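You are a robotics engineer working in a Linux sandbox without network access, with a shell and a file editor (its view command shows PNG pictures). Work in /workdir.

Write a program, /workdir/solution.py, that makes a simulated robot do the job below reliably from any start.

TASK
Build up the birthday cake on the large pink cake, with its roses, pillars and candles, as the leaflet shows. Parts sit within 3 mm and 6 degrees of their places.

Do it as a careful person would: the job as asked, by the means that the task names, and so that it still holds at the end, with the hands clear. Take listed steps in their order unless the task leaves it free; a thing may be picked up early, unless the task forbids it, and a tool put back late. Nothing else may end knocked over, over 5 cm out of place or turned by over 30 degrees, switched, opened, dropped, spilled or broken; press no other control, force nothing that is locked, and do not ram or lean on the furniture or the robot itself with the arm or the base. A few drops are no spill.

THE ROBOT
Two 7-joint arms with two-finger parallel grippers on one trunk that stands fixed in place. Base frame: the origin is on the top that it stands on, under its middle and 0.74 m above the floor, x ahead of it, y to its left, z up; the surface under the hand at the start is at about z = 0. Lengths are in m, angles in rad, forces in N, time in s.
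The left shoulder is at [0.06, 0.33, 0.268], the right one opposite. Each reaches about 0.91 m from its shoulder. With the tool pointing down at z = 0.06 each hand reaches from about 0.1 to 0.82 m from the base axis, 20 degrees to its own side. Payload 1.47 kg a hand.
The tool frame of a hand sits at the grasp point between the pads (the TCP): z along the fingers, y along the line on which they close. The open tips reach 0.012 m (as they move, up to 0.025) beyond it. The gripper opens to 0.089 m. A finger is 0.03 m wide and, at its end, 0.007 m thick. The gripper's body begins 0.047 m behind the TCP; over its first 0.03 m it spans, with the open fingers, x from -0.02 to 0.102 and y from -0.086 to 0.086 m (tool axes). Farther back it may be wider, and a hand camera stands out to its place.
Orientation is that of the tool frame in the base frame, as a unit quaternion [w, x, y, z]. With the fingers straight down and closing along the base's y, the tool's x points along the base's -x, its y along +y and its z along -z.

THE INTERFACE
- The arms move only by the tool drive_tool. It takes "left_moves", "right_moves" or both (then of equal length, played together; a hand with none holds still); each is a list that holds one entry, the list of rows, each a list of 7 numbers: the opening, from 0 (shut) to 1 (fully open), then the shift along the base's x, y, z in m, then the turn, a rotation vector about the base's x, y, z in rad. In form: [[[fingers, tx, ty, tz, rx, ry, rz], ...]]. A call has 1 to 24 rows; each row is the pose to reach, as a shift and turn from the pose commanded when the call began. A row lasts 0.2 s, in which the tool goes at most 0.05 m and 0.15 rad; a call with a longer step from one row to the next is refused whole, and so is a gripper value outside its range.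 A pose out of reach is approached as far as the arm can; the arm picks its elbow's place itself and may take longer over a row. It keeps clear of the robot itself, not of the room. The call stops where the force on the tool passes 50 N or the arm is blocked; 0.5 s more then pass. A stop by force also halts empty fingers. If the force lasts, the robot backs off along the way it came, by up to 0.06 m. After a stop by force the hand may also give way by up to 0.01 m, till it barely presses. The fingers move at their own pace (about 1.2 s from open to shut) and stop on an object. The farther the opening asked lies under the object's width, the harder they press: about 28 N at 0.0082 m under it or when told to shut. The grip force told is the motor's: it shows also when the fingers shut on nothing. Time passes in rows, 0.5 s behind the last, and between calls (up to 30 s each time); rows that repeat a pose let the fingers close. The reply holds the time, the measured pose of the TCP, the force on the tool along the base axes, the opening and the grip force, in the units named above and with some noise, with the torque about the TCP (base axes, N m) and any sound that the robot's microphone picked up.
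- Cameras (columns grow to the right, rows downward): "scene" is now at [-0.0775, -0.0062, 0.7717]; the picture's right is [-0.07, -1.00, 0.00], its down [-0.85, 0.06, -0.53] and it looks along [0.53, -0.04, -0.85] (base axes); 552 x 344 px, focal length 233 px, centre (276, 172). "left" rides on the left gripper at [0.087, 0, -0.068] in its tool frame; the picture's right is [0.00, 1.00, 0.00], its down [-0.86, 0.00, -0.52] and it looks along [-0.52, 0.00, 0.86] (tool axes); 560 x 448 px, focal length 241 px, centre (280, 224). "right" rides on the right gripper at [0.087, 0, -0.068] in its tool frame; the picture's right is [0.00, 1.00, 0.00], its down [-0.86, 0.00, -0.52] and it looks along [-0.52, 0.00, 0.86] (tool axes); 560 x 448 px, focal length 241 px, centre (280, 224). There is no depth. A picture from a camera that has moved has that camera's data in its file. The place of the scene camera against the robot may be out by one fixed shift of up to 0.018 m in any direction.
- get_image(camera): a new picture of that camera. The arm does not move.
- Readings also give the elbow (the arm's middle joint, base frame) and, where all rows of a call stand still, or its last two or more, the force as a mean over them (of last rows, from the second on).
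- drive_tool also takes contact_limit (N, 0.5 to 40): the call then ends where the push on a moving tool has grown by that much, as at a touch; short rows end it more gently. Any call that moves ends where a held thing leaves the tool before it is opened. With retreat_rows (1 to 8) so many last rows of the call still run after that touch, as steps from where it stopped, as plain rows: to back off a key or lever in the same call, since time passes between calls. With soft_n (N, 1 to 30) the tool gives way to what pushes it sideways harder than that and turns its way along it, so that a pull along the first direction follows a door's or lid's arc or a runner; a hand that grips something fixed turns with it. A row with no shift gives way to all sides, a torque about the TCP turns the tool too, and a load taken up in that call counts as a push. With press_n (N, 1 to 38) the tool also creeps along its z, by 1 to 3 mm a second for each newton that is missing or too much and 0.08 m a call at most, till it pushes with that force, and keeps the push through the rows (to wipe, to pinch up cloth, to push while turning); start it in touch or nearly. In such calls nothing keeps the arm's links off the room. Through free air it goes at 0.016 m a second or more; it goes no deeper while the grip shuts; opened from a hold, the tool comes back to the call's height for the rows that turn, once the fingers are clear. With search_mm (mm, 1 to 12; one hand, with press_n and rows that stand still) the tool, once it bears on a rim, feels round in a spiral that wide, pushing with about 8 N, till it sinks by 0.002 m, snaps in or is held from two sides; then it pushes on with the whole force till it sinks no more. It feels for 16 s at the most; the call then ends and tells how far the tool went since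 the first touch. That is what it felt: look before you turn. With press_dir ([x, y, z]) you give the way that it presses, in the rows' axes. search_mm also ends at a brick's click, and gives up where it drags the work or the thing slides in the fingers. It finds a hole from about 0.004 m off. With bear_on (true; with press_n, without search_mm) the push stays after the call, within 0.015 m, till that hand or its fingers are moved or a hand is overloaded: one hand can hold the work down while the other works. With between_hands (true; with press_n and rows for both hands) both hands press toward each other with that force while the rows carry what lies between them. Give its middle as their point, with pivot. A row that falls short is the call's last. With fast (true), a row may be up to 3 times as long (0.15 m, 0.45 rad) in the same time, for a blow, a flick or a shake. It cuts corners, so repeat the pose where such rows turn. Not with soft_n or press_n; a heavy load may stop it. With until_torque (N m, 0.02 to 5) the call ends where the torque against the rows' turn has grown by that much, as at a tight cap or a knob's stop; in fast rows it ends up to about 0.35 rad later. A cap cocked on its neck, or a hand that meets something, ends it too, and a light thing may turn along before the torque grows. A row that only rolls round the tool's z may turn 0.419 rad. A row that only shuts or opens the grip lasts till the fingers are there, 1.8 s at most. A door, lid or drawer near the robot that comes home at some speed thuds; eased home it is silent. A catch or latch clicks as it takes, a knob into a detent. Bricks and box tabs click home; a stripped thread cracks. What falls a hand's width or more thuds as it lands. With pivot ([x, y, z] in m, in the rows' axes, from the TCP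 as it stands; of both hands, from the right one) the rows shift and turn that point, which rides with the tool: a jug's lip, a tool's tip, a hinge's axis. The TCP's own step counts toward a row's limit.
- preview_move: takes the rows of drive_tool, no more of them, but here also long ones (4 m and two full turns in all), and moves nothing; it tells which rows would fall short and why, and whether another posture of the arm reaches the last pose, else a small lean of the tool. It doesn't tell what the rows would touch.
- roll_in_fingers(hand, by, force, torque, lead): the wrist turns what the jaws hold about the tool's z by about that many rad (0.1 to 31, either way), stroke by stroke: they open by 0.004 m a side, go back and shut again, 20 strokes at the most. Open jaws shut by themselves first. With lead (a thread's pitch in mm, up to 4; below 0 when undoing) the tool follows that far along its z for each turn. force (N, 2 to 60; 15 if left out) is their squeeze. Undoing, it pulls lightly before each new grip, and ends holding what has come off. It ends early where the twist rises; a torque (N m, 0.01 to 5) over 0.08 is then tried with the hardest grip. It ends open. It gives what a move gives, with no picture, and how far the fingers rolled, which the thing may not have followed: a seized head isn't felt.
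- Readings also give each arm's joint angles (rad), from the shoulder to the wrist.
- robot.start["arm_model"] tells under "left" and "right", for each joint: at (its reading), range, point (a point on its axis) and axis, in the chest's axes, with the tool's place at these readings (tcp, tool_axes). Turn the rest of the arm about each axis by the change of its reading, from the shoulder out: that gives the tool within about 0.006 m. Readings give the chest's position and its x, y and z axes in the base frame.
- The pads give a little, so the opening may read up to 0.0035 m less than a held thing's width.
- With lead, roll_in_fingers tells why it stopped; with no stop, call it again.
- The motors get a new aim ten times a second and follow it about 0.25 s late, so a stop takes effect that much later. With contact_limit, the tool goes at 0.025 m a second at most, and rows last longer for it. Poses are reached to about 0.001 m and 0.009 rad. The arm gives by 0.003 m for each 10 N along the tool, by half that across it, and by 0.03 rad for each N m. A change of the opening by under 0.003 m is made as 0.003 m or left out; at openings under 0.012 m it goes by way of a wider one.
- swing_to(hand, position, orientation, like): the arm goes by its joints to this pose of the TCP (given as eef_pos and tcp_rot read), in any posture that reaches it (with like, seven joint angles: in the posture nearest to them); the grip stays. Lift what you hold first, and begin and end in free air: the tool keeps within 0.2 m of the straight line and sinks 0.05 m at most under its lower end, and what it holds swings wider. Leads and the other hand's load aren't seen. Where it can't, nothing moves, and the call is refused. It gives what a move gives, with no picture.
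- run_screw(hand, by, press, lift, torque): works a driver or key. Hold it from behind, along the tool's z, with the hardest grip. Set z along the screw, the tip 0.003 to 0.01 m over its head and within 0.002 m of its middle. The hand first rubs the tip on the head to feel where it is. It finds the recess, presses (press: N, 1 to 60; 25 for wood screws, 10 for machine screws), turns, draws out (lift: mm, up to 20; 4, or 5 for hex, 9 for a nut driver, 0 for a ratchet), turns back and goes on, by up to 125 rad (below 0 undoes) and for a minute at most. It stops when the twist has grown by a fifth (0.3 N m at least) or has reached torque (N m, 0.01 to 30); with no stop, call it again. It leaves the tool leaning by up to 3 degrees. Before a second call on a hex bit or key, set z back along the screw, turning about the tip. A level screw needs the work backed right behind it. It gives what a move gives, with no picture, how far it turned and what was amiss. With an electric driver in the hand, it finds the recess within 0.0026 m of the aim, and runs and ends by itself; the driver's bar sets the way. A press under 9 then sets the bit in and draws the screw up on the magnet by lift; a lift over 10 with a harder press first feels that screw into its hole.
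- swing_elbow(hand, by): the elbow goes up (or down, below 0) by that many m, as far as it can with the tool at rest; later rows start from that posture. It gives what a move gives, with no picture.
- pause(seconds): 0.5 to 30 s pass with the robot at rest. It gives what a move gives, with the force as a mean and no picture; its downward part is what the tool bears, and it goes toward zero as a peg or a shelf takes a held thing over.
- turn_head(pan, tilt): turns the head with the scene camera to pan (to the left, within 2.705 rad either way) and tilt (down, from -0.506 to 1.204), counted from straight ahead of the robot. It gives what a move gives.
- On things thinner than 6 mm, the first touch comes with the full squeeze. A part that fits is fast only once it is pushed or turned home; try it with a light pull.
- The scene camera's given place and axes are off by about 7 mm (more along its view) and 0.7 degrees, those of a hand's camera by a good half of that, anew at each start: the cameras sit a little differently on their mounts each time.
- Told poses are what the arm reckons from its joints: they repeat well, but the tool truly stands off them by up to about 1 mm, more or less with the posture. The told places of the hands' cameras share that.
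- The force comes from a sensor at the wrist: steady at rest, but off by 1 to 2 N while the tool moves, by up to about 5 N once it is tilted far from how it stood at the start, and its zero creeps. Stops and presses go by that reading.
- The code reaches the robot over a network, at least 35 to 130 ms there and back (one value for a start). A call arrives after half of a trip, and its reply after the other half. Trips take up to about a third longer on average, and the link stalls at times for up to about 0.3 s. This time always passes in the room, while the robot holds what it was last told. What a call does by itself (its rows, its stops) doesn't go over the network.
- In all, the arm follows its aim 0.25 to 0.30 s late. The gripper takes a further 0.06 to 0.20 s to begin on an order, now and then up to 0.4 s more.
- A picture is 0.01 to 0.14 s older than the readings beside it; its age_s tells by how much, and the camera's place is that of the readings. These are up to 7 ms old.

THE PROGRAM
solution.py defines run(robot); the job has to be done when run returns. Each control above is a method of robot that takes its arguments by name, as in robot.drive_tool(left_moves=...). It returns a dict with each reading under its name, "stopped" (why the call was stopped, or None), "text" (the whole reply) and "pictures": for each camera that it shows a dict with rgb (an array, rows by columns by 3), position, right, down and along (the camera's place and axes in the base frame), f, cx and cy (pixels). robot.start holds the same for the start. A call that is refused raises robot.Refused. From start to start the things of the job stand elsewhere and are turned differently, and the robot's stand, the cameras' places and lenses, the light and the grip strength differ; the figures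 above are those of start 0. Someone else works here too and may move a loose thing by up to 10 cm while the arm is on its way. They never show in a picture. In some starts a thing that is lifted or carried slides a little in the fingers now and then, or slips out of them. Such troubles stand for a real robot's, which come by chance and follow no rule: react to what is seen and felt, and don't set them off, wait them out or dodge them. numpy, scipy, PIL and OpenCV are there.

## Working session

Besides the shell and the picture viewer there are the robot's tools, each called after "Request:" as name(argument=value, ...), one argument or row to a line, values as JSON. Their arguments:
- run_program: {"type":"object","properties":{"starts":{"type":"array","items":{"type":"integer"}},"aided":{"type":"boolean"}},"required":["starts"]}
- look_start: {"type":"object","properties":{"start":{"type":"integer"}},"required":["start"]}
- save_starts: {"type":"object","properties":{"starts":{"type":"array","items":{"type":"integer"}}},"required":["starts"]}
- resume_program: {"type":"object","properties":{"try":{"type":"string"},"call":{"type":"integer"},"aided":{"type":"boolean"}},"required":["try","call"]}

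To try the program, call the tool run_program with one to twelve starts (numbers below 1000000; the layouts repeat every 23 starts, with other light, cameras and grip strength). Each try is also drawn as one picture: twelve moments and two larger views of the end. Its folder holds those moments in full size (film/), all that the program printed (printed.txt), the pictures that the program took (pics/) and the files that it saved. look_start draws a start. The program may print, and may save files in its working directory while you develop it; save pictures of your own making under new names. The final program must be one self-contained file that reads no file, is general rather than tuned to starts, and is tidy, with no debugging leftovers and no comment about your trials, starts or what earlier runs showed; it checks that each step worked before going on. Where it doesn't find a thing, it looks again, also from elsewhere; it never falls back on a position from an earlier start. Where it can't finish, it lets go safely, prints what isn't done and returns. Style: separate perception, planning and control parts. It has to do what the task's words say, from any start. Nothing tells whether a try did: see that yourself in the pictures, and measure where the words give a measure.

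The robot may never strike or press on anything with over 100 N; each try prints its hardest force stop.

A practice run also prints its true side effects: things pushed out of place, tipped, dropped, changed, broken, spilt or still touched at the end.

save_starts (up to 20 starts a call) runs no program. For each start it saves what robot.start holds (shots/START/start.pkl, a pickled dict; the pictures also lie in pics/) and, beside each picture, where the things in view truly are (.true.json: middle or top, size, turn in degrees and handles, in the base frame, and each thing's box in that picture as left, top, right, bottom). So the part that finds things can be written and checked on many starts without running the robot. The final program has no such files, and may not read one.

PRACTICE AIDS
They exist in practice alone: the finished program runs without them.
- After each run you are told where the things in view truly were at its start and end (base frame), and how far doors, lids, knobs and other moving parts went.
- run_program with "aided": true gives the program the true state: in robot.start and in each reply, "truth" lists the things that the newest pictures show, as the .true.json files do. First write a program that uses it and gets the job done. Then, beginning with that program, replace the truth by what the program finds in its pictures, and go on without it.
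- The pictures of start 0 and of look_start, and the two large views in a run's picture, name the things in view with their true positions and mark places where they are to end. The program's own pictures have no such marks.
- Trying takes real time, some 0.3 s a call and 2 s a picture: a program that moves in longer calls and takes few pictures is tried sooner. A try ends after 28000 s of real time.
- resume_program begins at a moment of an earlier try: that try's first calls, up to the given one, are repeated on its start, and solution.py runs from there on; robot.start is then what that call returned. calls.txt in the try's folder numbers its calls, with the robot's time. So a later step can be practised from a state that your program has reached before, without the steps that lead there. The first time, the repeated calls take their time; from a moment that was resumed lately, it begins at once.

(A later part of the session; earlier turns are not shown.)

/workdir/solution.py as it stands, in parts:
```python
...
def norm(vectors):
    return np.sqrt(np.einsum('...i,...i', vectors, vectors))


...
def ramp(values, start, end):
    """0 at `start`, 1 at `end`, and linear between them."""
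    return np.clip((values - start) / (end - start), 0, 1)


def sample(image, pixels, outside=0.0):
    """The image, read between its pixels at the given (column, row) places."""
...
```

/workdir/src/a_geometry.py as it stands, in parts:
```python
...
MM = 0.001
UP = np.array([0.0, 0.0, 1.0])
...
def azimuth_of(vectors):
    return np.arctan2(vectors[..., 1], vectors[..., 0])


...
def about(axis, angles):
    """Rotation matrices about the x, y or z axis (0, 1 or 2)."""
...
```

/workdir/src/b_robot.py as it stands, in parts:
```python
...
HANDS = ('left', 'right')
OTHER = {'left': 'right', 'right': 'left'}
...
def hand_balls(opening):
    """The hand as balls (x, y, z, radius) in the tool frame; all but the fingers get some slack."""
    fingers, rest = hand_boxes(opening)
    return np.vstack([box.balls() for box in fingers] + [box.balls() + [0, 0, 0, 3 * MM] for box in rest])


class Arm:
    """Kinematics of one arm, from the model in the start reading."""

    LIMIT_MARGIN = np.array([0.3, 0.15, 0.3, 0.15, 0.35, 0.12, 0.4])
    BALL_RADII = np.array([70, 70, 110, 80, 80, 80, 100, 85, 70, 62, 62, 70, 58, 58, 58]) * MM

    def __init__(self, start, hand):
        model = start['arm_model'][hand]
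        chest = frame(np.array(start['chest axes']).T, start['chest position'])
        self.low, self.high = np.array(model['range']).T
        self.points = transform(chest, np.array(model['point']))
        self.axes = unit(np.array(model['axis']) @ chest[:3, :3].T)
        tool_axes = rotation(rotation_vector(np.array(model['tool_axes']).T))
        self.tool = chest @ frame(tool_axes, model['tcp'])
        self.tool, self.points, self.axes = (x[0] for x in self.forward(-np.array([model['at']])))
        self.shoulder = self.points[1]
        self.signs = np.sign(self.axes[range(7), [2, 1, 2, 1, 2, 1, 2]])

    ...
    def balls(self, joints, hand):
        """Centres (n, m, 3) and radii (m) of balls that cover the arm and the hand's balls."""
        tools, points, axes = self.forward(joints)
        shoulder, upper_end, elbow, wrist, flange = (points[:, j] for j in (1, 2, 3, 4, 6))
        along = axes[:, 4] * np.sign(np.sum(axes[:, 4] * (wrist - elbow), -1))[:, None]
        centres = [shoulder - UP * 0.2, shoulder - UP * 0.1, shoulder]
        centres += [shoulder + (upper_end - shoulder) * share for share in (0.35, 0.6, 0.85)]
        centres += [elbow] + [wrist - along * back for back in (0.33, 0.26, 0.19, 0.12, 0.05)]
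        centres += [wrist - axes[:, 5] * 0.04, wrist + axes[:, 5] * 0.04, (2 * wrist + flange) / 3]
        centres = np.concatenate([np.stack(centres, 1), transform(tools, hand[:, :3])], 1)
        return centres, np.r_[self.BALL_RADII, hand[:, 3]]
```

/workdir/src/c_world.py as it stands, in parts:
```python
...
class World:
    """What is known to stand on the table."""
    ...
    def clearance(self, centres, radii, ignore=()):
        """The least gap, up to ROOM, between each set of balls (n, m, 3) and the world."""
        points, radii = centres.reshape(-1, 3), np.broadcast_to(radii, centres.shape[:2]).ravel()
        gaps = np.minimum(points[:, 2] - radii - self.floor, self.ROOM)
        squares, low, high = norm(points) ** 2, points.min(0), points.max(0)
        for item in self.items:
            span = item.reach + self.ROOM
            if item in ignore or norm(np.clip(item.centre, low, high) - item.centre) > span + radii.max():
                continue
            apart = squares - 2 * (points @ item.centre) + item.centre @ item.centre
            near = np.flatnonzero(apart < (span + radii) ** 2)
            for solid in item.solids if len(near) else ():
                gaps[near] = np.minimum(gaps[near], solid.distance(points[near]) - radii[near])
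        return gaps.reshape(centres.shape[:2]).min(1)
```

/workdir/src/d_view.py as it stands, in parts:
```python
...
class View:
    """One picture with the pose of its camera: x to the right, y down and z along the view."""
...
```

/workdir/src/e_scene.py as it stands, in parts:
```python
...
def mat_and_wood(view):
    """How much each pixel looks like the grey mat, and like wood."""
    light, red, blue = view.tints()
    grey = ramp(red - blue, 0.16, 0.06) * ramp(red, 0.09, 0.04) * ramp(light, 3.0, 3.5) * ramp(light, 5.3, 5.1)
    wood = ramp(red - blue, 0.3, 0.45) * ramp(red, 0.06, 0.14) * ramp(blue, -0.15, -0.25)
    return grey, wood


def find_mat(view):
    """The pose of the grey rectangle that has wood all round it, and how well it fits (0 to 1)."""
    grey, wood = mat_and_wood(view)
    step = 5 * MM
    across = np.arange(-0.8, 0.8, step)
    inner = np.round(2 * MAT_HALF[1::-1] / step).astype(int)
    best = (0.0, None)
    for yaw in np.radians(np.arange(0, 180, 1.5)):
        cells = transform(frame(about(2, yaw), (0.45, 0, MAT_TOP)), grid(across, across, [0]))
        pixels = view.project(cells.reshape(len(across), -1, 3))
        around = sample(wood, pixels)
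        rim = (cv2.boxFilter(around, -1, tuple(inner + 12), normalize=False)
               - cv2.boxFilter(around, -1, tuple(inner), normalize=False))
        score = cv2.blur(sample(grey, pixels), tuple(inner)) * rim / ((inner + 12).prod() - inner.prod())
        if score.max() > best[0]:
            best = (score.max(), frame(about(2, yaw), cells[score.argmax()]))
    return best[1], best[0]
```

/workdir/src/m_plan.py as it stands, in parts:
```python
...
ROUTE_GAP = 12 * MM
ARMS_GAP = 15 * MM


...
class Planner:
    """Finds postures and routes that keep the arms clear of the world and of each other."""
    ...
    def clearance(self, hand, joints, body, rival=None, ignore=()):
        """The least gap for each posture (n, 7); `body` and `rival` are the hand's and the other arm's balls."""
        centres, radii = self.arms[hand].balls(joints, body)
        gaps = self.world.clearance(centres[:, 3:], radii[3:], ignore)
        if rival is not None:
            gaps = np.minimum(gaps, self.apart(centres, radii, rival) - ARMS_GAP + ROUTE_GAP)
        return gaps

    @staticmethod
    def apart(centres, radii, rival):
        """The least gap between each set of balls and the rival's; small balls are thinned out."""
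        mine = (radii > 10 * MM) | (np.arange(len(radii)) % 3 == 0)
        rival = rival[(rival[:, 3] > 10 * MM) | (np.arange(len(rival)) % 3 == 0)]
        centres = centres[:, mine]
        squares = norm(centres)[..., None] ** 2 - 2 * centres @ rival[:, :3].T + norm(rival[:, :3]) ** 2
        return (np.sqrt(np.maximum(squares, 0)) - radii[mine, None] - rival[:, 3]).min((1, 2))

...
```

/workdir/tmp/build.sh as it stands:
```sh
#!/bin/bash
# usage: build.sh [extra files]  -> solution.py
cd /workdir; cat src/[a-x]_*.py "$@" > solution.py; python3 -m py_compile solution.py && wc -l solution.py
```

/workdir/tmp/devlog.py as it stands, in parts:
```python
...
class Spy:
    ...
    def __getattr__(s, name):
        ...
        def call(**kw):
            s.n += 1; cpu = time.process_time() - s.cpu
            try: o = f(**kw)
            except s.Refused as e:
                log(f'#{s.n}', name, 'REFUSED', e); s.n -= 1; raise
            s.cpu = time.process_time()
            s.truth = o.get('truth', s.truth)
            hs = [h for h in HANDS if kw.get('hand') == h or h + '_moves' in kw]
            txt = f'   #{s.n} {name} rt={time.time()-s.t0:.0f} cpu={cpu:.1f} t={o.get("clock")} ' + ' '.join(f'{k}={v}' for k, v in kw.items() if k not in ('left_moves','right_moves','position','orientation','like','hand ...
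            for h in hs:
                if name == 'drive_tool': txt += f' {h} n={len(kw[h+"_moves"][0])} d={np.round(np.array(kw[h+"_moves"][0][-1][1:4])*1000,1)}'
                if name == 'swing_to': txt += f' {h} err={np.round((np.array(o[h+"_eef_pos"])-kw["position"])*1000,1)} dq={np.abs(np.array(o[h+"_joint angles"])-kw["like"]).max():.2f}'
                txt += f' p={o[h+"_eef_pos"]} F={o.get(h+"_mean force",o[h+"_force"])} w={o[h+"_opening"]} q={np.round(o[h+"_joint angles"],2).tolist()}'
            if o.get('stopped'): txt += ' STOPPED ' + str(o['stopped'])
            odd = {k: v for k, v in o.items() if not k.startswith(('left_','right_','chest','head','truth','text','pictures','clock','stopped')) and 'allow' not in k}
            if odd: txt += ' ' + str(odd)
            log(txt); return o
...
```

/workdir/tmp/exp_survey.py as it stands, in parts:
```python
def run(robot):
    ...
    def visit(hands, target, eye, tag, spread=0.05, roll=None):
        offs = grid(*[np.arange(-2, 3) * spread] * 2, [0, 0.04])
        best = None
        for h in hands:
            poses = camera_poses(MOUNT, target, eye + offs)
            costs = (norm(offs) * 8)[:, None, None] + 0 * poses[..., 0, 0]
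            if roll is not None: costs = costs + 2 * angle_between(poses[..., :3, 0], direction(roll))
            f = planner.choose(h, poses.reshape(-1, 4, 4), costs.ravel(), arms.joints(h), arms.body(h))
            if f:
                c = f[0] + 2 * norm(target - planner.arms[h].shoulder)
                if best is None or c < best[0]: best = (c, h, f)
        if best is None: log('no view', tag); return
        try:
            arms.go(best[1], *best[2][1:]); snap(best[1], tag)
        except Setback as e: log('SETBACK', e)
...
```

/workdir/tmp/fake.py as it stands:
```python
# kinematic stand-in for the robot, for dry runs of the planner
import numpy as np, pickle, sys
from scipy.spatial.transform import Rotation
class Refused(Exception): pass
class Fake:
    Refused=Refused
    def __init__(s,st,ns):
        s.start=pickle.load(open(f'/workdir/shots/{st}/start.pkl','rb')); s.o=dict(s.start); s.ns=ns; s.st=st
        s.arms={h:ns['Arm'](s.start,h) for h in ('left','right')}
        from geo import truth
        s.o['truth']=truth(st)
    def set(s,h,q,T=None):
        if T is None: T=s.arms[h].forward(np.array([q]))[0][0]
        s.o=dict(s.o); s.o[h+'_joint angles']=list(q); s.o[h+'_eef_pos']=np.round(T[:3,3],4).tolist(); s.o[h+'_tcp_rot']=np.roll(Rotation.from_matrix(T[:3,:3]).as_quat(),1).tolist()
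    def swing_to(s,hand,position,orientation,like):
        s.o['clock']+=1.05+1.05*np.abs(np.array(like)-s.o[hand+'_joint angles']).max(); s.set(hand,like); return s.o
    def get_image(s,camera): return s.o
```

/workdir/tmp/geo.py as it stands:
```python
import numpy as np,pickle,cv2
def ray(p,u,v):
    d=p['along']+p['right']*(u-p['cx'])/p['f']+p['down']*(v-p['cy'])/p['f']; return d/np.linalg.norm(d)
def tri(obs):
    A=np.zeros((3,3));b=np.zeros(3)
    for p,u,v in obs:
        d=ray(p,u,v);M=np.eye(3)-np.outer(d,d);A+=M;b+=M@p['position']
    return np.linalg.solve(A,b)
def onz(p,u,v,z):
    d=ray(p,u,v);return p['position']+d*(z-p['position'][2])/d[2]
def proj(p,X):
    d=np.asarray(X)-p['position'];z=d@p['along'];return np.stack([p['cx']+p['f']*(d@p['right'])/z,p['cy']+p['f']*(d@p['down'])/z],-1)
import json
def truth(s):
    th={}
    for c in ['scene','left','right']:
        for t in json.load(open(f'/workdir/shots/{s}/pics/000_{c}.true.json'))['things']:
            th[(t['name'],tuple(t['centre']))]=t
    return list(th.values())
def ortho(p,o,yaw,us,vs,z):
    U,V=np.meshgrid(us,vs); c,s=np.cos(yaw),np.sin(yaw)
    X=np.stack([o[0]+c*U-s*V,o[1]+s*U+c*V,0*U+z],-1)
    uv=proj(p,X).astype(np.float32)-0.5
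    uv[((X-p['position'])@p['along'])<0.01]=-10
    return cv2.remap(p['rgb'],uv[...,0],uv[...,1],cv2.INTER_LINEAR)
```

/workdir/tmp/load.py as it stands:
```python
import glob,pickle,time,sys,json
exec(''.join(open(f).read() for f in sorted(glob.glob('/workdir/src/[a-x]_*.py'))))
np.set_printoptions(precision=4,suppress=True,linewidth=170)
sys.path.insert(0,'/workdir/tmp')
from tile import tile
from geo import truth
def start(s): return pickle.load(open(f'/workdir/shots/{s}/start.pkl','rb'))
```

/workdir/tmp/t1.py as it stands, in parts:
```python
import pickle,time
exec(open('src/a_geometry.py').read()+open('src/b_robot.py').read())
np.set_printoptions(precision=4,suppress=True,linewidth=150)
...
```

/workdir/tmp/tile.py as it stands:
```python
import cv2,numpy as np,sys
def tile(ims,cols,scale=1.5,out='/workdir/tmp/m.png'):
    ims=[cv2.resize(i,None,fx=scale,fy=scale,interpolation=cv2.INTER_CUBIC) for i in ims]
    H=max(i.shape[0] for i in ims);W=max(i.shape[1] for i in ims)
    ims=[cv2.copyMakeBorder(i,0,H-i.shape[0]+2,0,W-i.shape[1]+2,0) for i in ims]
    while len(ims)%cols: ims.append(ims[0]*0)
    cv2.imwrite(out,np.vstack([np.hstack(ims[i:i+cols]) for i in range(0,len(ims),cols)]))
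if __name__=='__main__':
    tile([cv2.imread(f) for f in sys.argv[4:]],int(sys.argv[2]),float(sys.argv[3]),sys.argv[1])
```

```bash
cd /workdir && python3 - <<'EOF'
import re
p='src/m_plan.py'; s=open(p).read()
s=s.replace("""        gaps = self.world.clearance(centres[:, 3:], radii[3:], ignore)
        if rival is not None:
            gaps = np.minimum(gaps, self.apart(centres, radii, rival) - ARMS_GAP + ROUTE_GAP)
        return gaps
""","""        gaps = self.world.clearance(centres, radii, ignore)
        first_of_hand = len(Arm.BALL_RADII)
        own = self.apart(centres[:, first_of_hand:], radii[first_of_hand:], self.arms[hand].column)
        column = self.arms[OTHER[hand]].column
        other = self.apart(centres, radii, column if rival is None else np.vstack([column, rival]))
        return np.minimum(gaps, np.minimum(own, other))
""").replace("ARMS_GAP = 15 * MM\n","")
open(p,'w').write(s)
p='src/b_robot.py'; s=open(p).read()
s=s.replace("[70, 70, 110, 80, 80,","[80, 80,").replace("""        centres = [shoulder - UP * 0.2, shoulder - UP * 0.1, shoulder]
        centres += [""","""        centres = [""").replace("""        self.signs =""","""        self.column = np.array([[*(self.shoulder - UP * drop), radius] for drop, radius in self.COLUMN])
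        self.signs =""").replace("""    BALL_RADII""","""    COLUMN = [(0, 0.11), (0.08, 0.07), (0.14, 0.07), (0.2, 0.07), (0.26, 0.075)]
    BALL_RADII""",1)
open(p,'w').write(s)
EOF
cat > tmp/t2.py <<'EOF'
exec(open('tmp/load.py').read())
for s in range(20):
    v=View(start(s)['pictures']['scene']); t=time.time()
    m,sc=find_mat(v); p=m[:3,3]
    sm=[x for x in truth(s) if 'small' in x['name']][0]
    print(s,round(sc,2),p,np.degrees(azimuth_of(m[:3,0])).round(1),sm['yaw'],(about(2,np.radians(sm['yaw'])).T@(p-sm['centre']))[:2],round(time.time()-t,2))
EOF
python3 tmp/t2.py
```

```text
0 0.34 [ 0.4426 -0.014   0.01  ] 133.5 134.0 [-0.2796 -0.0492] 0.75
1 0.22 [ 0.4394 -0.0035  0.01  ] 135.0 134.0 [-0.2607 -0.0547] 0.74
2 0.3 [0.5104 0.0068 0.01  ] 87.0 88.0 [-0.4324 -0.0576] 0.76
3 0.35 [ 0.4429 -0.0283  0.01  ] 135.0 135.0 [-0.2731 -0.0478] 0.71
4 0.36 [0.49  0.155 0.01 ] 90.0 90.0 [-0.285 -0.045] 0.74
5 0.39 [ 0.4465 -0.0389  0.01  ] 135.0 135.0 [-0.2753 -0.0478] 0.75
6 0.3 [ 0.5096 -0.0166  0.01  ] 88.5 90.0 [-0.4566 -0.0646] 0.77
7 0.36 [ 0.4429 -0.0002  0.01  ] 136.5 135.0 [-0.2504 -0.0677] 0.76
8 0.36 [ 0.45   -0.0212  0.01  ] 135.0 135.0 [-0.2731 -0.0578] 0.79
9 0.37 [ 0.45   -0.0212  0.01  ] 135.0 135.0 [-0.2731 -0.0578] 0.73
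10 0.32 [ 0.46  -0.025  0.01 ] 133.5 133.0 [-0.2651 -0.0453] 0.73
11 0.32 [0.4811 0.1509 0.01  ] 91.5 90.0 [-0.2831 -0.0401] 0.71
12 0.33 [ 0.4429 -0.0354  0.01  ] 135.0 135.0 [-0.2873 -0.052 ] 0.74
13 0.33 [ 0.4067 -0.0342  0.01  ] 133.5 132.0 [-0.2602 -0.06  ] 0.72
14 0.33 [ 0.4323 -0.0177  0.01  ] 135.0 135.0 [-0.2595 -0.0507] 0.71
15 0.35 [ 0.4323 -0.0318  0.01  ] 135.0 135.0 [-0.2681 -0.0378] 0.69
16 0.36 [0.4394 0.0035 0.01  ] 135.0 135.0 [-0.2481 -0.0678] 0.73
17 0.31 [ 0.4437 -0.0285  0.01  ] 136.5 136.0 [-0.2711 -0.0485] 0.73
18 0.36 [ 0.4465 -0.0035  0.01  ] 135.0 135.0 [-0.2581 -0.0678] 0.75
19 0.34 [0.5092 0.1585 0.01  ] 88.5 88.0 [-0.2912 -0.0714] 0.72
```

```bash
cd /workdir && python3 - <<'EOF'
p='src/e_scene.py'; s=open(p).read()
a=s.index("        around = sample(wood"); b=s.index("        if score.max()")
s=s[:a]+"""        colours = sample(np.dstack([grey, wood]), pixels)
        inside = cv2.boxFilter(colours, -1, tuple(inner), normalize=False) / inner.prod()
        around = cv2.boxFilter(colours, -1, tuple(inner + 16), normalize=False) / inner.prod() - inside
        score = (inside - around) @ [1, -1] * ramp(around[..., 1], 0.05, 0.15)
"""+s[b:]
s=s.replace("    grey, wood = mat_and_wood(view)\n    step","    picture = np.dstack(mat_and_wood(view))\n    step").replace("sample(np.dstack([grey, wood]), pixels)","sample(picture, pixels)")
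open(p,'w').write(s)
p='tmp/devlog.py'; s=open(p).read()
s=s.replace("'clock','stopped'))","'clock','stopped','arm_model'))")
open(p,'w').write(s)
p='tmp/exp_survey.py'; s=open(p).read()
s=s.replace("c = f[0] + 2 * norm(target","c = f[0] + 4 * norm(target")
open(p,'w').write(s)
EOF
python3 tmp/t2.py | cut -c1-80; tmp/build.sh tmp/devlog.py tmp/exp_survey.py; cd tmp;  python3 -c "
import sys,time
ns={}; exec(open('../solution.py').read(),ns)
from fake import Fake
for st in range(20):
    t=time.time(); ns['run'](Fake(st,ns))
"; grep -c . log.txt; grep "no view\|SETB" log.txt; rm log.txt data.pkl
```

```text
0 0.51 [ 0.4426 -0.014   0.01  ] 133.5 134.0 [-0.2796 -0.0492] 0.72
1 0.31 [ 0.4394 -0.0035  0.01  ] 135.0 134.0 [-0.2607 -0.0547] 0.74
2 0.4 [0.5139 0.1484 0.01  ] 88.5 88.0 [-0.2908 -0.0561] 0.74
3 0.55 [ 0.4429 -0.0283  0.01  ] 135.0 135.0 [-0.2731 -0.0478] 0.79
4 0.52 [0.49  0.155 0.01 ] 90.0 90.0 [-0.285 -0.045] 0.79
5 0.6 [ 0.4465 -0.0389  0.01  ] 135.0 135.0 [-0.2753 -0.0478] 0.82
6 0.59 [-0.1873  0.8255  0.01  ] 78.0 90.0 [0.3855 0.6323] 0.76
7 0.58 [ 0.4574 -0.014   0.01  ] 136.5 135.0 [-0.2704 -0.0682] 0.73
8 0.53 [ 0.45   -0.0212  0.01  ] 135.0 135.0 [-0.2731 -0.0578] 0.8
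9 0.52 [ 0.45   -0.0212  0.01  ] 135.0 135.0 [-0.2731 -0.0578] 0.81
10 0.47 [ 0.46  -0.025  0.01 ] 133.5 133.0 [-0.2651 -0.0453] 0.82
11 0.46 [0.4811 0.1509 0.01  ] 91.5 90.0 [-0.2831 -0.0401] 0.81
12 0.49 [ 0.4429 -0.0354  0.01  ] 135.0 135.0 [-0.2873 -0.052 ] 0.85
13 0.51 [ 0.4101 -0.0379  0.01  ] 133.5 132.0 [-0.2652 -0.0601] 0.86
14 0.48 [ 0.4323 -0.0177  0.01  ] 135.0 135.0 [-0.2595 -0.0507] 0.87
15 0.59 [ 0.4359 -0.0354  0.01  ] 135.0 135.0 [-0.2731 -0.0378] 0.9
16 0.56 [ 0.4535 -0.0106  0.01  ] 135.0 135.0 [-0.2681 -0.0678] 0.92
17 0.51 [ 0.4473 -0.0319  0.01  ] 136.5 136.0 [-0.2761 -0.0485] 0.9
18 0.58 [ 0.4465 -0.0035  0.01  ] 135.0 135.0 [-0.2581 -0.0678] 0.9
19 0.57 [0.509  0.1535 0.01  ] 88.5 88.0 [-0.2962 -0.0714] 0.88
823 solution.py
1011
SETBACK no place to park the left arm
no view survey
no view survey
SETBACK no free way for the left arm
SETBACK no place to park the left arm
SETBACK no place to park the left arm
SETBACK no free way for the left arm
SETBACK no free way for the left arm
SETBACK no free way for the left arm
SETBACK no free way for the left arm
SETBACK no free way for the left arm
SETBACK no free way for the left arm
```

```bash
cd /workdir && python3 - <<'EOF'
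p='src/e_scene.py'; s=open(p).read()
s=s.replace("""        if score.max()""","""        score *= np.hypot(across, across[:, None]) < 0.4
        if score.max()""").replace("across = np.arange(-0.8, 0.8, step)","across = np.arange(-0.85, 0.85, step)")
open(p,'w').write(s)
EOF
tmp/build.sh tmp/devlog.py tmp/exp_survey.py; cd tmp;  python3 -c "
import sys,time
ns={}; exec(open('../solution.py').read(),ns)
from fake import Fake
for st in range(20):
    ns['log']('START',st); ns['run'](Fake(st,ns))
"; grep -B3 "no view\|SETB\|START" log.txt | grep -v "^pic\|get_image" | grep -B1 "SETB\|no view" | cut -c1-170; grep "START\|SETB" log.txt | grep -B1 SETB; rm log.txt data.pkl
```

```text
824 solution.py
   #17 swing_to rt=1 cpu=0.0 t=21.008634659306512  left err=[-0.1  0.1 -0. ] dq=0.00 p=[0.2155, 0.4882, 0.3021] F=[0.0, 0.0, 0.0] w=0.089 q=[-1.01, -0.6, 0.0, 2.34, 0.18,
SETBACK no place to park the left arm
--
   #19 swing_to rt=1 cpu=0.1 t=25.619099374165746  right err=[-0.   0.2  0. ] dq=0.00 p=[0.4102, -0.3298, 0.33] F=[0.0, 0.0, 0.0] w=0.0889 q=[-0.0, -0.44, -0.0, 2.17, -0.
SETBACK no free way for the left arm
--
   #18 swing_to rt=1 cpu=0.0 t=23.922634679624963  left err=[-0.2  0.1 -0. ] dq=0.00 p=[0.2296, 0.4811, 0.3021] F=[0.0, 0.0, 0.0] w=0.0889 q=[-0.95, -0.59, 0.0, 2.34, 0.2
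SETBACK no place to park the left arm
--
   #19 swing_to rt=1 cpu=0.0 t=22.43949542769831  left err=[-0.1  0.1 -0. ] dq=0.00 p=[0.2226, 0.4882, 0.3021] F=[0.0, 0.0, 0.0] w=0.0888 q=[-0.99, -0.58, 0.0, 2.34, 0.19
SETBACK no place to park the left arm
--
   #9 swing_to rt=1 cpu=0.3 t=9.894995519040688  right err=[-0.  -0.1  0. ] dq=0.00 p=[0.5099, -0.3302, 0.33] F=[0.0, 0.0, 0.0] w=0.0888 q=[-0.0, -0.1, -0.0, 1.86, 0.0, 1
SETBACK no free way for the left arm
   #10 swing_to rt=2 cpu=0.3 t=10.944995519040688  right err=[-0.  -0.1  0. ] dq=0.00 p=[0.5099, -0.3302, 0.33] F=[0.0, 0.0, 0.0] w=0.0888 q=[-0.0, -0.1, -0.0, 1.86, 0.0,
SETBACK no free way for the left arm
   #11 swing_to rt=2 cpu=0.2 t=11.994995519040689  right err=[-0.  -0.1  0. ] dq=0.00 p=[0.5099, -0.3302, 0.33] F=[0.0, 0.0, 0.0] w=0.0888 q=[-0.0, -0.1, -0.0, 1.86, 0.0,
SETBACK no free way for the left arm
   #12 swing_to rt=2 cpu=0.3 t=13.04499551904069  right err=[-0.  -0.1  0. ] dq=0.00 p=[0.5099, -0.3302, 0.33] F=[0.0, 0.0, 0.0] w=0.0888 q=[-0.0, -0.1, -0.0, 1.86, 0.0, 
SETBACK no free way for the left arm
   #13 swing_to rt=3 cpu=0.5 t=14.09499551904069  right err=[-0.  -0.1  0. ] dq=0.00 p=[0.5099, -0.3302, 0.33] F=[0.0, 0.0, 0.0] w=0.0888 q=[-0.0, -0.1, -0.0, 1.86, 0.0, 
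SETBACK no free way for the left arm
   #14 swing_to rt=3 cpu=0.4 t=15.144995519040691  right err=[-0.  -0.1  0. ] dq=0.00 p=[0.5099, -0.3302, 0.33] F=[0.0, 0.0, 0.0] w=0.0888 q=[-0.0, -0.1, -0.0, 1.86, 0.0,
SETBACK no free way for the left arm
START 1
SETBACK no place to park the left arm
--
START 13
SETBACK no free way for the left arm
--
START 16
SETBACK no place to park the left arm
--
START 18
SETBACK no place to park the left arm
START 19
SETBACK no free way for the left arm
SETBACK no free way for the left arm
SETBACK no free way for the left arm
SETBACK no free way for the left arm
SETBACK no free way for the left arm
SETBACK no free way for the left arm
```

```bash
cd /workdir && cat > tmp/t3.py <<'EOF'
exec(open('tmp/load.py').read())
for st in range(20):
    s=start(st); w=World(); w.floor=0.255; P=Planner(s,w); out=[]
    for h in HANDS:
        q=np.array([s[h+'_joint angles']]); b=hand_balls(0.089); c,r=P.arms[h].balls(q,b); n=len(Arm.BALL_RADII)
        out+=[q[0].round(1),np.array([w.clearance(c,r)[0],P.apart(c[:,n:],r[n:],P.arms[h].column)[0]]).round(3),np.argmin(c[0,:,2]-r)]
    print(st,*out)
EOF
python3 tmp/t3.py
```

```text
0 [ 1.1 -0.6 -0.4  2.1 -0.2  1.5 -2.4] [0.02  0.171] 0 [ 1.4 -0.4 -0.8  2.1 -0.3  1.3 -2.5] [0.023 0.211] 110
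1 [ 1.3 -0.5 -0.8  2.2 -0.4  1.3 -2.5] [0.012 0.172] 53 [ 0.9 -0.4 -0.3  2.1 -0.1  1.4 -2.5] [0.028 0.205] 0
2 [-0.5 -0.3  0.1  2.   0.   1.4  2.7] [0.03  0.217] 0 [ 0.5  0.1  0.2  1.6 -0.   1.4 -2.4] [0.03  0.337] 0
3 [ 1.  -0.5 -0.4  2.1 -0.2  1.6 -2.4] [0.021 0.18 ] 0 [ 1.6 -0.6 -1.   2.2 -0.5  1.4 -2.3] [0.01  0.187] 18
4 [-0.8 -0.6  0.4  2.3  0.2  1.4  2.7] [0.018 0.132] 0 [ 0.4  0.3  0.3  1.5 -0.1  1.4 -2.4] [0.03  0.374] 0
5 [ 1.1 -0.3 -0.6  2.1 -0.2  1.3 -2.6] [0.03  0.214] 0 [-1.   0.1  0.2  1.6 -0.   1.4  2.4] [0.03  0.348] 0
6 [-1.1 -0.3  0.7  2.1  0.2  1.3  2.7] [0.021 0.212] 18 [ 0.6  0.2  0.2  1.6 -0.   1.4 -2.4] [0.03  0.354] 0
7 [ 0.6 -0.4 -0.2  2.2 -0.1  1.3 -2.7] [0.028 0.178] 0 [ 1.1 -0.6 -0.4  2.1 -0.2  1.6 -2.4] [0.019 0.183] 0
8 [ 0.8 -0.5 -0.4  2.3 -0.2  1.3 -2.7] [0.022 0.148] 0 [-0.9 -0.3  0.2  2.   0.1  1.4  2.5] [0.03  0.236] 0
9 [ 1.1 -0.4 -0.6  2.1 -0.2  1.4 -2.6] [0.027 0.195] 0 [-0.6 -0.3 -0.1  2.  -0.   1.4  2.5] [0.03  0.236] 0
10 [ 1.1 -0.4 -0.6  2.2 -0.2  1.3 -2.6] [0.027 0.188] 0 [-0.6 -0.3 -0.1  2.1 -0.   1.4  2.4] [0.03  0.231] 0
11 [-0.8 -0.5  0.3  2.2  0.2  1.5  2.6] [0.023 0.171] 0 [ 0.5  0.1  0.2  1.6 -0.   1.4 -2.5] [0.03  0.335] 0
12 [ 0.8 -0.5 -0.3  2.1 -0.1  1.5 -2.5] [0.023 0.184] 0 [ 1.5 -0.7 -0.9  2.1 -0.5  1.5 -2.3] [0.011 0.178] 0
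13 [ 0.8 -0.4 -0.2  2.1 -0.1  1.4 -2.5] [0.028 0.198] 0 [ 1.  -0.4 -0.4  2.1 -0.1  1.5 -2.4] [0.027 0.204] 0
14 [ 0.8 -0.4 -0.2  2.  -0.1  1.5 -2.5] [0.028 0.207] 0 [ 1.6 -0.6 -0.9  2.1 -0.5  1.4 -2.3] [0.019 0.198] 0
15 [ 0.9 -0.4 -0.2  2.  -0.1  1.6 -2.5] [0.026 0.208] 0 [ 1.1 -0.5 -0.4  2.1 -0.2  1.5 -2.4] [0.023 0.188] 0
16 [ 1.1 -0.4 -0.6  2.1 -0.2  1.4 -2.6] [0.028 0.2  ] 0 [ 1.6 -0.6 -0.9  2.1 -0.5  1.4 -2.3] [0.019 0.197] 0
17 [ 1.  -0.7 -0.4  2.1 -0.2  1.6 -2.4] [0.013 0.155] 0 [ 0.9 -0.3 -0.3  2.  -0.1  1.4 -2.5] [0.03 0.22] 0
18 [ 1.3 -0.7 -0.7  2.1 -0.4  1.6 -2.4] [0.012 0.174] 0 [ 0.8 -0.3 -0.1  1.8 -0.   1.5 -2.5] [0.03  0.254] 0
19 [ 1.  -0.8 -0.6  2.3 -0.4  1.6 -2.6] [0.002 0.117] 0 [ 0.6 -0.1  0.1  2.   0.   1.2 -2.4] [0.016 0.257] 75
```

```bash
cd /workdir && sed -i 's/gaps = np.minimum(points\[:, 2\] - radii - self.floor, self.ROOM)/gaps = np.minimum(points[:, 2] - np.minimum(radii, 0.06) - self.floor, self.ROOM)/' src/c_world.py && sed -i 's/\[0, 0.04\])/[0, 0.04, 0.1, 0.16])/' tmp/exp_survey.py && tmp/build.sh tmp/devlog.py tmp/exp_survey.py; cd tmp;  python3 -c "
import sys,time
ns={}; exec(open('../solution.py').read(),ns)
from fake import Fake
for st in range(20):
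    ns['log']('START',st); ns['run'](Fake(st,ns))
"; grep "START\|SETB\|no view" log.txt | grep -B1 "SETB\|no view"; rm log.txt data.pkl
```

```text
824 solution.py
```

Request:
run_program(
  starts=[0,2,7],
  aided=true,
)

```text
start 0: the program ran to its end; ended at 52 s after 36 calls; force stops 0; side effects: none; picture: runs/010_start0/film.png
truly, at the start (base frame, m): large pink cake middle [0.456, -0.016, 0.049], turned 134.0 degrees; spiked cake pillar middle [0.681, -0.339, 0.021], turned 29.0 degrees; spiked cake pillar middle [0.679, -0.394, 0.036], turned 171.0 degrees; spiked cake pillar middle [0.6, -0.216, 0.021], turned -135.0 degrees; spiked cake pillar middle [0.489, -0.196, 0.021], turned -62.0 degrees; red sugar rose middle [0.602, 0.039, 0.029], turned -90.0 degrees; yellow sugar rose middle [0.756, -0.119, 0.029], turned -81.0 degrees; red sugar rose middle [0.691, -0.298, 0.029], turned -112.0 degrees; yellow sugar rose middle [0.753, -0.299, 0.029], turned -87.0 degrees; red sugar rose middle [0.42, -0.187, 0.029], turned -119.0 degrees; yellow sugar rose middle [0.82, -0.173, 0.019], turned 124.0 degrees; separator plate middle [0.662, -0.074, 0.03], turned 43.0 degrees; small white cake middle [0.213, 0.153, 0.066], turned 134.0 degrees; gold candle holder middle [0.575, 0.068, 0.027], turned 122.0 degrees; blue twist candle middle [0.392, 0.219, 0.039], turned 134.0 degrees; gold candle holder middle [0.264, -0.017, 0.027], turned -87.0 degrees
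truly, at the end (base frame, m): large pink cake middle [0.456, -0.016, 0.049], turned 134.0 degrees; spiked cake pillar middle [0.681, -0.339, 0.021], turned 29.0 degrees; spiked cake pillar middle [0.679, -0.394, 0.036], turned 171.0 degrees; spiked cake pillar middle [0.6, -0.216, 0.021], turned -135.0 degrees; spiked cake pillar middle [0.489, -0.196, 0.021], turned -62.0 degrees; red sugar rose middle [0.602, 0.039, 0.029], turned -90.0 degrees; yellow sugar rose middle [0.756, -0.119, 0.029], turned -81.0 degrees; red sugar rose middle [0.691, -0.298, 0.029], turned -112.0 degrees; yellow sugar rose middle [0.753, -0.299, 0.029], turned -87.0 degrees; red sugar rose middle [0.42, -0.187, 0.029], turned -119.0 degrees; yellow sugar rose middle [0.82, -0.173, 0.019], turned 124.0 degrees; separator plate middle [0.662, -0.074, 0.03], turned 43.0 degrees; small white cake middle [0.213, 0.153, 0.066], turned 134.0 degrees; gold candle holder middle [0.575, 0.068, 0.027], turned 122.0 degrees; blue twist candle middle [0.392, 0.219, 0.039], turned 134.0 degrees; gold candle holder middle [0.264, -0.017, 0.027], turned -87.0 degrees

start 2: the program ran to its end; ended at 49 s after 34 calls; force stops 0; side effects: none; picture: runs/010_start2/film.png
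truly, at the start (base frame, m): large pink cake middle [0.462, 0.155, 0.049], turned 0.0 degrees; spiked cake pillar middle [0.672, -0.207, 0.013], turned 110.0 degrees; spiked cake pillar middle [0.375, -0.003, 0.021], turned 103.0 degrees; spiked cake pillar middle [0.424, -0.15, 0.021], turned 175.0 degrees; spiked cake pillar middle [0.323, -0.065, 0.011], turned -179.0 degrees; red sugar rose middle [0.528, -0.149, 0.029], turned 17.0 degrees; yellow sugar rose middle [0.611, -0.272, 0.029], turned -80.0 degrees; red sugar rose middle [0.583, -0.167, 0.025], turned -175.0 degrees; yellow sugar rose middle [0.48, -0.148, 0.029], turned -40.0 degrees; red sugar rose middle [0.619, -0.008, 0.029], turned -45.0 degrees; yellow sugar rose middle [0.494, -0.201, 0.029], turned 118.0 degrees; separator plate middle [0.51, -0.041, 0.03], turned 88.0 degrees; small white cake middle [0.468, 0.441, 0.066], turned 88.0 degrees; gold candle holder middle [0.653, 0.299, 0.027], turned 177.0 degrees; blue twist candle middle [0.64, 0.359, 0.039], turned 88.0 degrees; gold candle holder middle [0.627, 0.252, 0.027], turned -130.0 degrees
truly, at the end (base frame, m): large pink cake middle [0.462, 0.155, 0.049], turned 0.0 degrees; spiked cake pillar middle [0.672, -0.207, 0.013], turned 110.0 degrees; spiked cake pillar middle [0.375, -0.003, 0.021], turned 103.0 degrees; spiked cake pillar middle [0.424, -0.15, 0.021], turned 175.0 degrees; spiked cake pillar middle [0.323, -0.065, 0.011], turned -179.0 degrees; red sugar rose middle [0.528, -0.149, 0.029], turned 17.0 degrees; yellow sugar rose middle [0.611, -0.272, 0.029], turned -80.0 degrees; red sugar rose middle [0.583, -0.167, 0.025], turned -175.0 degrees; yellow sugar rose middle [0.48, -0.148, 0.029], turned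 -40.0 degrees; red sugar rose middle [0.619, -0.008, 0.029], turned -45.0 degrees; yellow sugar rose middle [0.494, -0.201, 0.029], turned 118.0 degrees; separator plate middle [0.51, -0.041, 0.03], turned 88.0 degrees; small white cake middle [0.468, 0.441, 0.066], turned 88.0 degrees; gold candle holder middle [0.653, 0.299, 0.027], turned 177.0 degrees; blue twist candle middle [0.64, 0.359, 0.039], turned 88.0 degrees; gold candle holder middle [0.627, 0.252, 0.027], turned -130.0 degrees

start 7: the program ran to its end; ended at 49 s after 35 calls; force stops 0; side effects: none; picture: runs/010_start7/film.png
truly, at the start (base frame, m): large pink cake middle [0.466, -0.032, 0.049], turned 135.0 degrees; spiked cake pillar middle [0.786, -0.33, 0.014], turned 105.0 degrees; spiked cake pillar middle [0.541, -0.328, 0.036], turned -30.0 degrees; spiked cake pillar middle [0.49, -0.236, 0.021], turned 179.0 degrees; spiked cake pillar middle [0.635, -0.45, 0.011], turned 77.0 degrees; red sugar rose middle [0.73, -0.368, 0.019], turned 4.0 degrees; yellow sugar rose middle [0.682, -0.084, 0.029], turned 3.0 degrees; red sugar rose middle [0.632, -0.277, 0.029], turned -166.0 degrees; yellow sugar rose middle [0.683, -0.322, 0.029], turned 12.0 degrees; red sugar rose middle [0.613, 0.043, 0.019], turned -163.0 degrees; yellow sugar rose middle [0.712, -0.285, 0.029], turned -96.0 degrees; separator plate middle [0.602, -0.165, 0.03], turned 135.0 degrees; small white cake middle [0.218, 0.129, 0.066], turned 135.0 degrees; gold candle holder middle [0.354, -0.191, 0.017], turned -170.0 degrees; blue twist candle middle [0.394, 0.201, 0.039], turned 135.0 degrees; gold candle holder middle [0.577, 0.063, 0.018], turned -50.0 degrees
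truly, at the end (base frame, m): large pink cake middle [0.466, -0.032, 0.049], turned 135.0 degrees; spiked cake pillar middle [0.786, -0.33, 0.014], turned 105.0 degrees; spiked cake pillar middle [0.541, -0.328, 0.036], turned -30.0 degrees; spiked cake pillar middle [0.49, -0.236, 0.021], turned 179.0 degrees; spiked cake pillar middle [0.635, -0.45, 0.011], turned 77.0 degrees; red sugar rose middle [0.73, -0.368, 0.019], turned 4.0 degrees; yellow sugar rose middle [0.682, -0.084, 0.029], turned 3.0 degrees; red sugar rose middle [0.632, -0.277, 0.029], turned -166.0 degrees; yellow sugar rose middle [0.683, -0.322, 0.029], turned 12.0 degrees; red sugar rose middle [0.613, 0.043, 0.019], turned -163.0 degrees; yellow sugar rose middle [0.712, -0.285, 0.029], turned -96.0 degrees; separator plate middle [0.602, -0.165, 0.03], turned 135.0 degrees; small white cake middle [0.218, 0.129, 0.066], turned 135.0 degrees; gold candle holder middle [0.354, -0.191, 0.017], turned -170.0 degrees; blue twist candle middle [0.394, 0.201, 0.039], turned 135.0 degrees; gold candle holder middle [0.577, 0.063, 0.018], turned -50.0 degrees
```

```bash
cd /workdir; ls runs; tail -n 12 runs/010*/log.txt | cut -c1-220; ls -la --time-style=full-iso runs/01*/data.pkl
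```

```text
002_start1
003_start0
004_start0
005_start0
006_start0
007_start0
008_start0
009_start0
010_start0
010_start2
010_start7
==> runs/010_start0/log.txt <==
   #29 get_image rt=59 cpu=0.0 t=None camera=left {'taken': ''}
pic calib [ 0.2986 -0.3177 -0.0407] [-0.0001  0.0004  0.    ]
   #30 swing_to rt=62 cpu=0.2 t=44.4  left err=[-0.2  1.1  0.6] dq=0.27 p=[0.5097, 0.3312, 0.4206] F=[-0.1, -0.2, 0.2] w=0.0888 q=[0.27, -0.05, -0.26, 1.54, -0.01, 1.65, 1.0]
   #31 swing_to rt=64 cpu=0.0 t=45.9  right err=[-0.7  1.  -0.6] dq=0.08 p=[0.4712, -0.0643, 0.3081] F=[-0.4, 0.1, -0.1] w=0.0888 q=[0.49, -0.02, 0.08, 1.85, -0.01, 1.25, 1.54]
   #32 get_image rt=65 cpu=0.0 t=None camera=right {'taken': ''}
pic calib [-0.1063  1.0477 -0.5712] [ 0.0008 -0.001  -0.0005]
   #33 swing_to rt=67 cpu=0.0 t=48.5  right err=[-0.5 -0.2 -0.5] dq=0.16 p=[0.4118, -0.0329, 0.3086] F=[0.0, -0.2, -0.1] w=0.0888 q=[0.57, -0.06, 0.15, 1.88, -0.05, 1.33, 0.09]
   #34 get_image rt=68 cpu=0.0 t=None camera=right {'taken': ''}
pic calib [-0.6085  0.6231 -0.429 ] [-0.0013 -0.0005  0.0004]
   #35 swing_to rt=70 cpu=0.0 t=51.3  right err=[-0.5 -0.4 -0.5] dq=0.14 p=[0.4092, 0.0054, 0.3072] F=[-0.7, 0.2, 0.1] w=0.0888 q=[0.62, -0.06, 0.14, 1.91, 0.02, 1.2, -1.51]
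   #36 get_image rt=71 cpu=0.0 t=None camera=right {'taken': ''}
pic calib [-0.141   0.7447 -0.4338] [-0.0002  0.0001 -0.0019]

==> runs/010_start2/log.txt <==
pic calib [-0.4521  0.2294 -0.0805] [-0.0007 -0.0001 -0.0005]
   #27 swing_to rt=54 cpu=0.2 t=37.9  left err=[-0.6  0.2 -0.5] dq=0.00 p=[0.4096, 0.3303, 0.3295] F=[0.1, 0.0, 0.0] w=0.0888 q=[0.0, -0.44, -0.0, 2.17, 0.0, 1.41, 1.0]
   #28 swing_to rt=59 cpu=0.0 t=41.9  right err=[-0.3  0.2 -0.1] dq=0.03 p=[0.4914, 0.1164, 0.3083] F=[0.1, -0.1, 0.0] w=0.0888 q=[0.82, 0.56, -0.03, 1.03, 0.01, 1.55, 1.72]
   #29 get_image rt=60 cpu=0.0 t=None camera=right {'taken': ''}
pic calib [-1.3296  0.3344 -0.0724] [0.0001 0.0006 0.0004]
   #30 swing_to rt=62 cpu=0.0 t=44.5  right err=[0.3 0.1 0.3] dq=0.04 p=[0.4153, 0.1264, 0.3056] F=[0.0, -0.2, 0.0] w=0.0888 q=[0.89, 0.32, 0.04, 1.41, -0.05, 1.37, 0.29]
   #31 get_image rt=63 cpu=0.0 t=None camera=right {'taken': ''}
pic calib [-1.5123 -0.4582 -0.7358] [ 0.0015 -0.0009  0.0005]
   #32 swing_to rt=65 cpu=0.2 t=46.1  left err=[0.2 0.2 0.5] dq=0.01 p=[0.3827, 0.4666, 0.3305] F=[0.1, -0.1, -0.1] w=0.0888 q=[-0.39, -0.43, -0.0, 2.17, -0.0, 1.41, 1.0]
   #33 swing_to rt=67 cpu=0.0 t=49.2  right err=[ 0.2  0.1 -0.1] dq=0.07 p=[0.4548, 0.177, 0.2974] F=[-0.2, -0.1, -0.1] w=0.0888 q=[0.99, 0.7, 0.07, 0.88, -0.35, 1.61, -1.73]
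   #34 get_image rt=68 cpu=0.0 t=None camera=right {'taken': ''}
pic calib [-0.8388  0.0668 -0.406 ] [0.0005 0.0025 0.0013]

==> runs/010_start7/log.txt <==
   #28 get_image rt=55 cpu=0.0 t=None camera=left {'taken': ''}
pic calib [0.1457 0.692  0.0569] [ 0.0026 -0.0026 -0.0009]
   #29 swing_to rt=57 cpu=0.1 t=42.2  left err=[ 0.8 -1.4 -0.1] dq=0.16 p=[0.5108, 0.3286, 0.4199] F=[0.1, 0.0, 0.2] w=0.0889 q=[0.16, -0.04, -0.15, 1.54, -0.01, 1.65, 1.01]
   #30 swing_to rt=59 cpu=0.0 t=43.8  right err=[-0.2  0.3 -0.3] dq=0.04 p=[0.479, -0.0825, 0.3083] F=[0.1, 0.2, 0.0] w=0.0889 q=[0.5, -0.04, 0.04, 1.87, -0.0, 1.23, 1.5]
   #31 get_image rt=60 cpu=0.0 t=None camera=right {'taken': ''}
pic calib [-0.9949  0.5354 -0.02  ] [ 0.0031 -0.001  -0.0004]
   #32 swing_to rt=62 cpu=0.0 t=46.5  right err=[-0.3  0.5 -0.7] dq=0.10 p=[0.4225, -0.0489, 0.3084] F=[-0.1, 0.2, 0.0] w=0.0889 q=[0.58, -0.07, 0.1, 1.89, -0.05, 1.33, 0.05]
   #33 get_image rt=63 cpu=0.0 t=None camera=right {'taken': ''}
pic calib [-1.287   0.1219 -0.276 ] [ 0.0035 -0.0019 -0.0027]
   #34 swing_to rt=65 cpu=0.0 t=49.2  right err=[-0.1 -0.1 -0.1] dq=0.09 p=[0.4218, -0.0081, 0.3077] F=[0.0, -0.2, 0.1] w=0.0889 q=[0.63, -0.06, 0.09, 1.9, 0.02, 1.22, -1.54]
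   #35 get_image rt=66 cpu=0.0 t=None camera=right {'taken': ''}
pic calib [-0.6205 -0.0449 -0.104 ] [0.0017 0.0007 0.0001]
-rw-r--r-- 1 agent agent 14179886 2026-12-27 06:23:55.979766587 +0000 runs/010_start0/data.pkl
-rw-r--r-- 1 agent agent 14179859 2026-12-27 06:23:53.819766484 +0000 runs/010_start2/data.pkl
-rw-r--r-- 1 agent agent 14179900 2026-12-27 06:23:51.075766353 +0000 runs/010_start7/data.pkl
```

```bash
cd /workdir && cat >> tmp/load.py <<'EOF'
def data(path):
    d=pickle.load(open(path,'rb')); V=[]
    for x in d['views']:
        v=View.__new__(View); v.__dict__.update(x); V.append(v)
    d['views']=V; return d
def bgr(v): return np.ascontiguousarray(v.rgb[:,:,::-1])
EOF
cat > tmp/t4.py <<'EOF'
exec(open('tmp/load.py').read())
ims=[]
for s in (7,2):
    d=data(f'runs/010_start{s}/data.pkl'); ims+=[bgr(v) for v in d['views'][:12]]
tile(ims,6,0.58)
EOF
python3 tmp/t4.py
```

```text
(no output)
```

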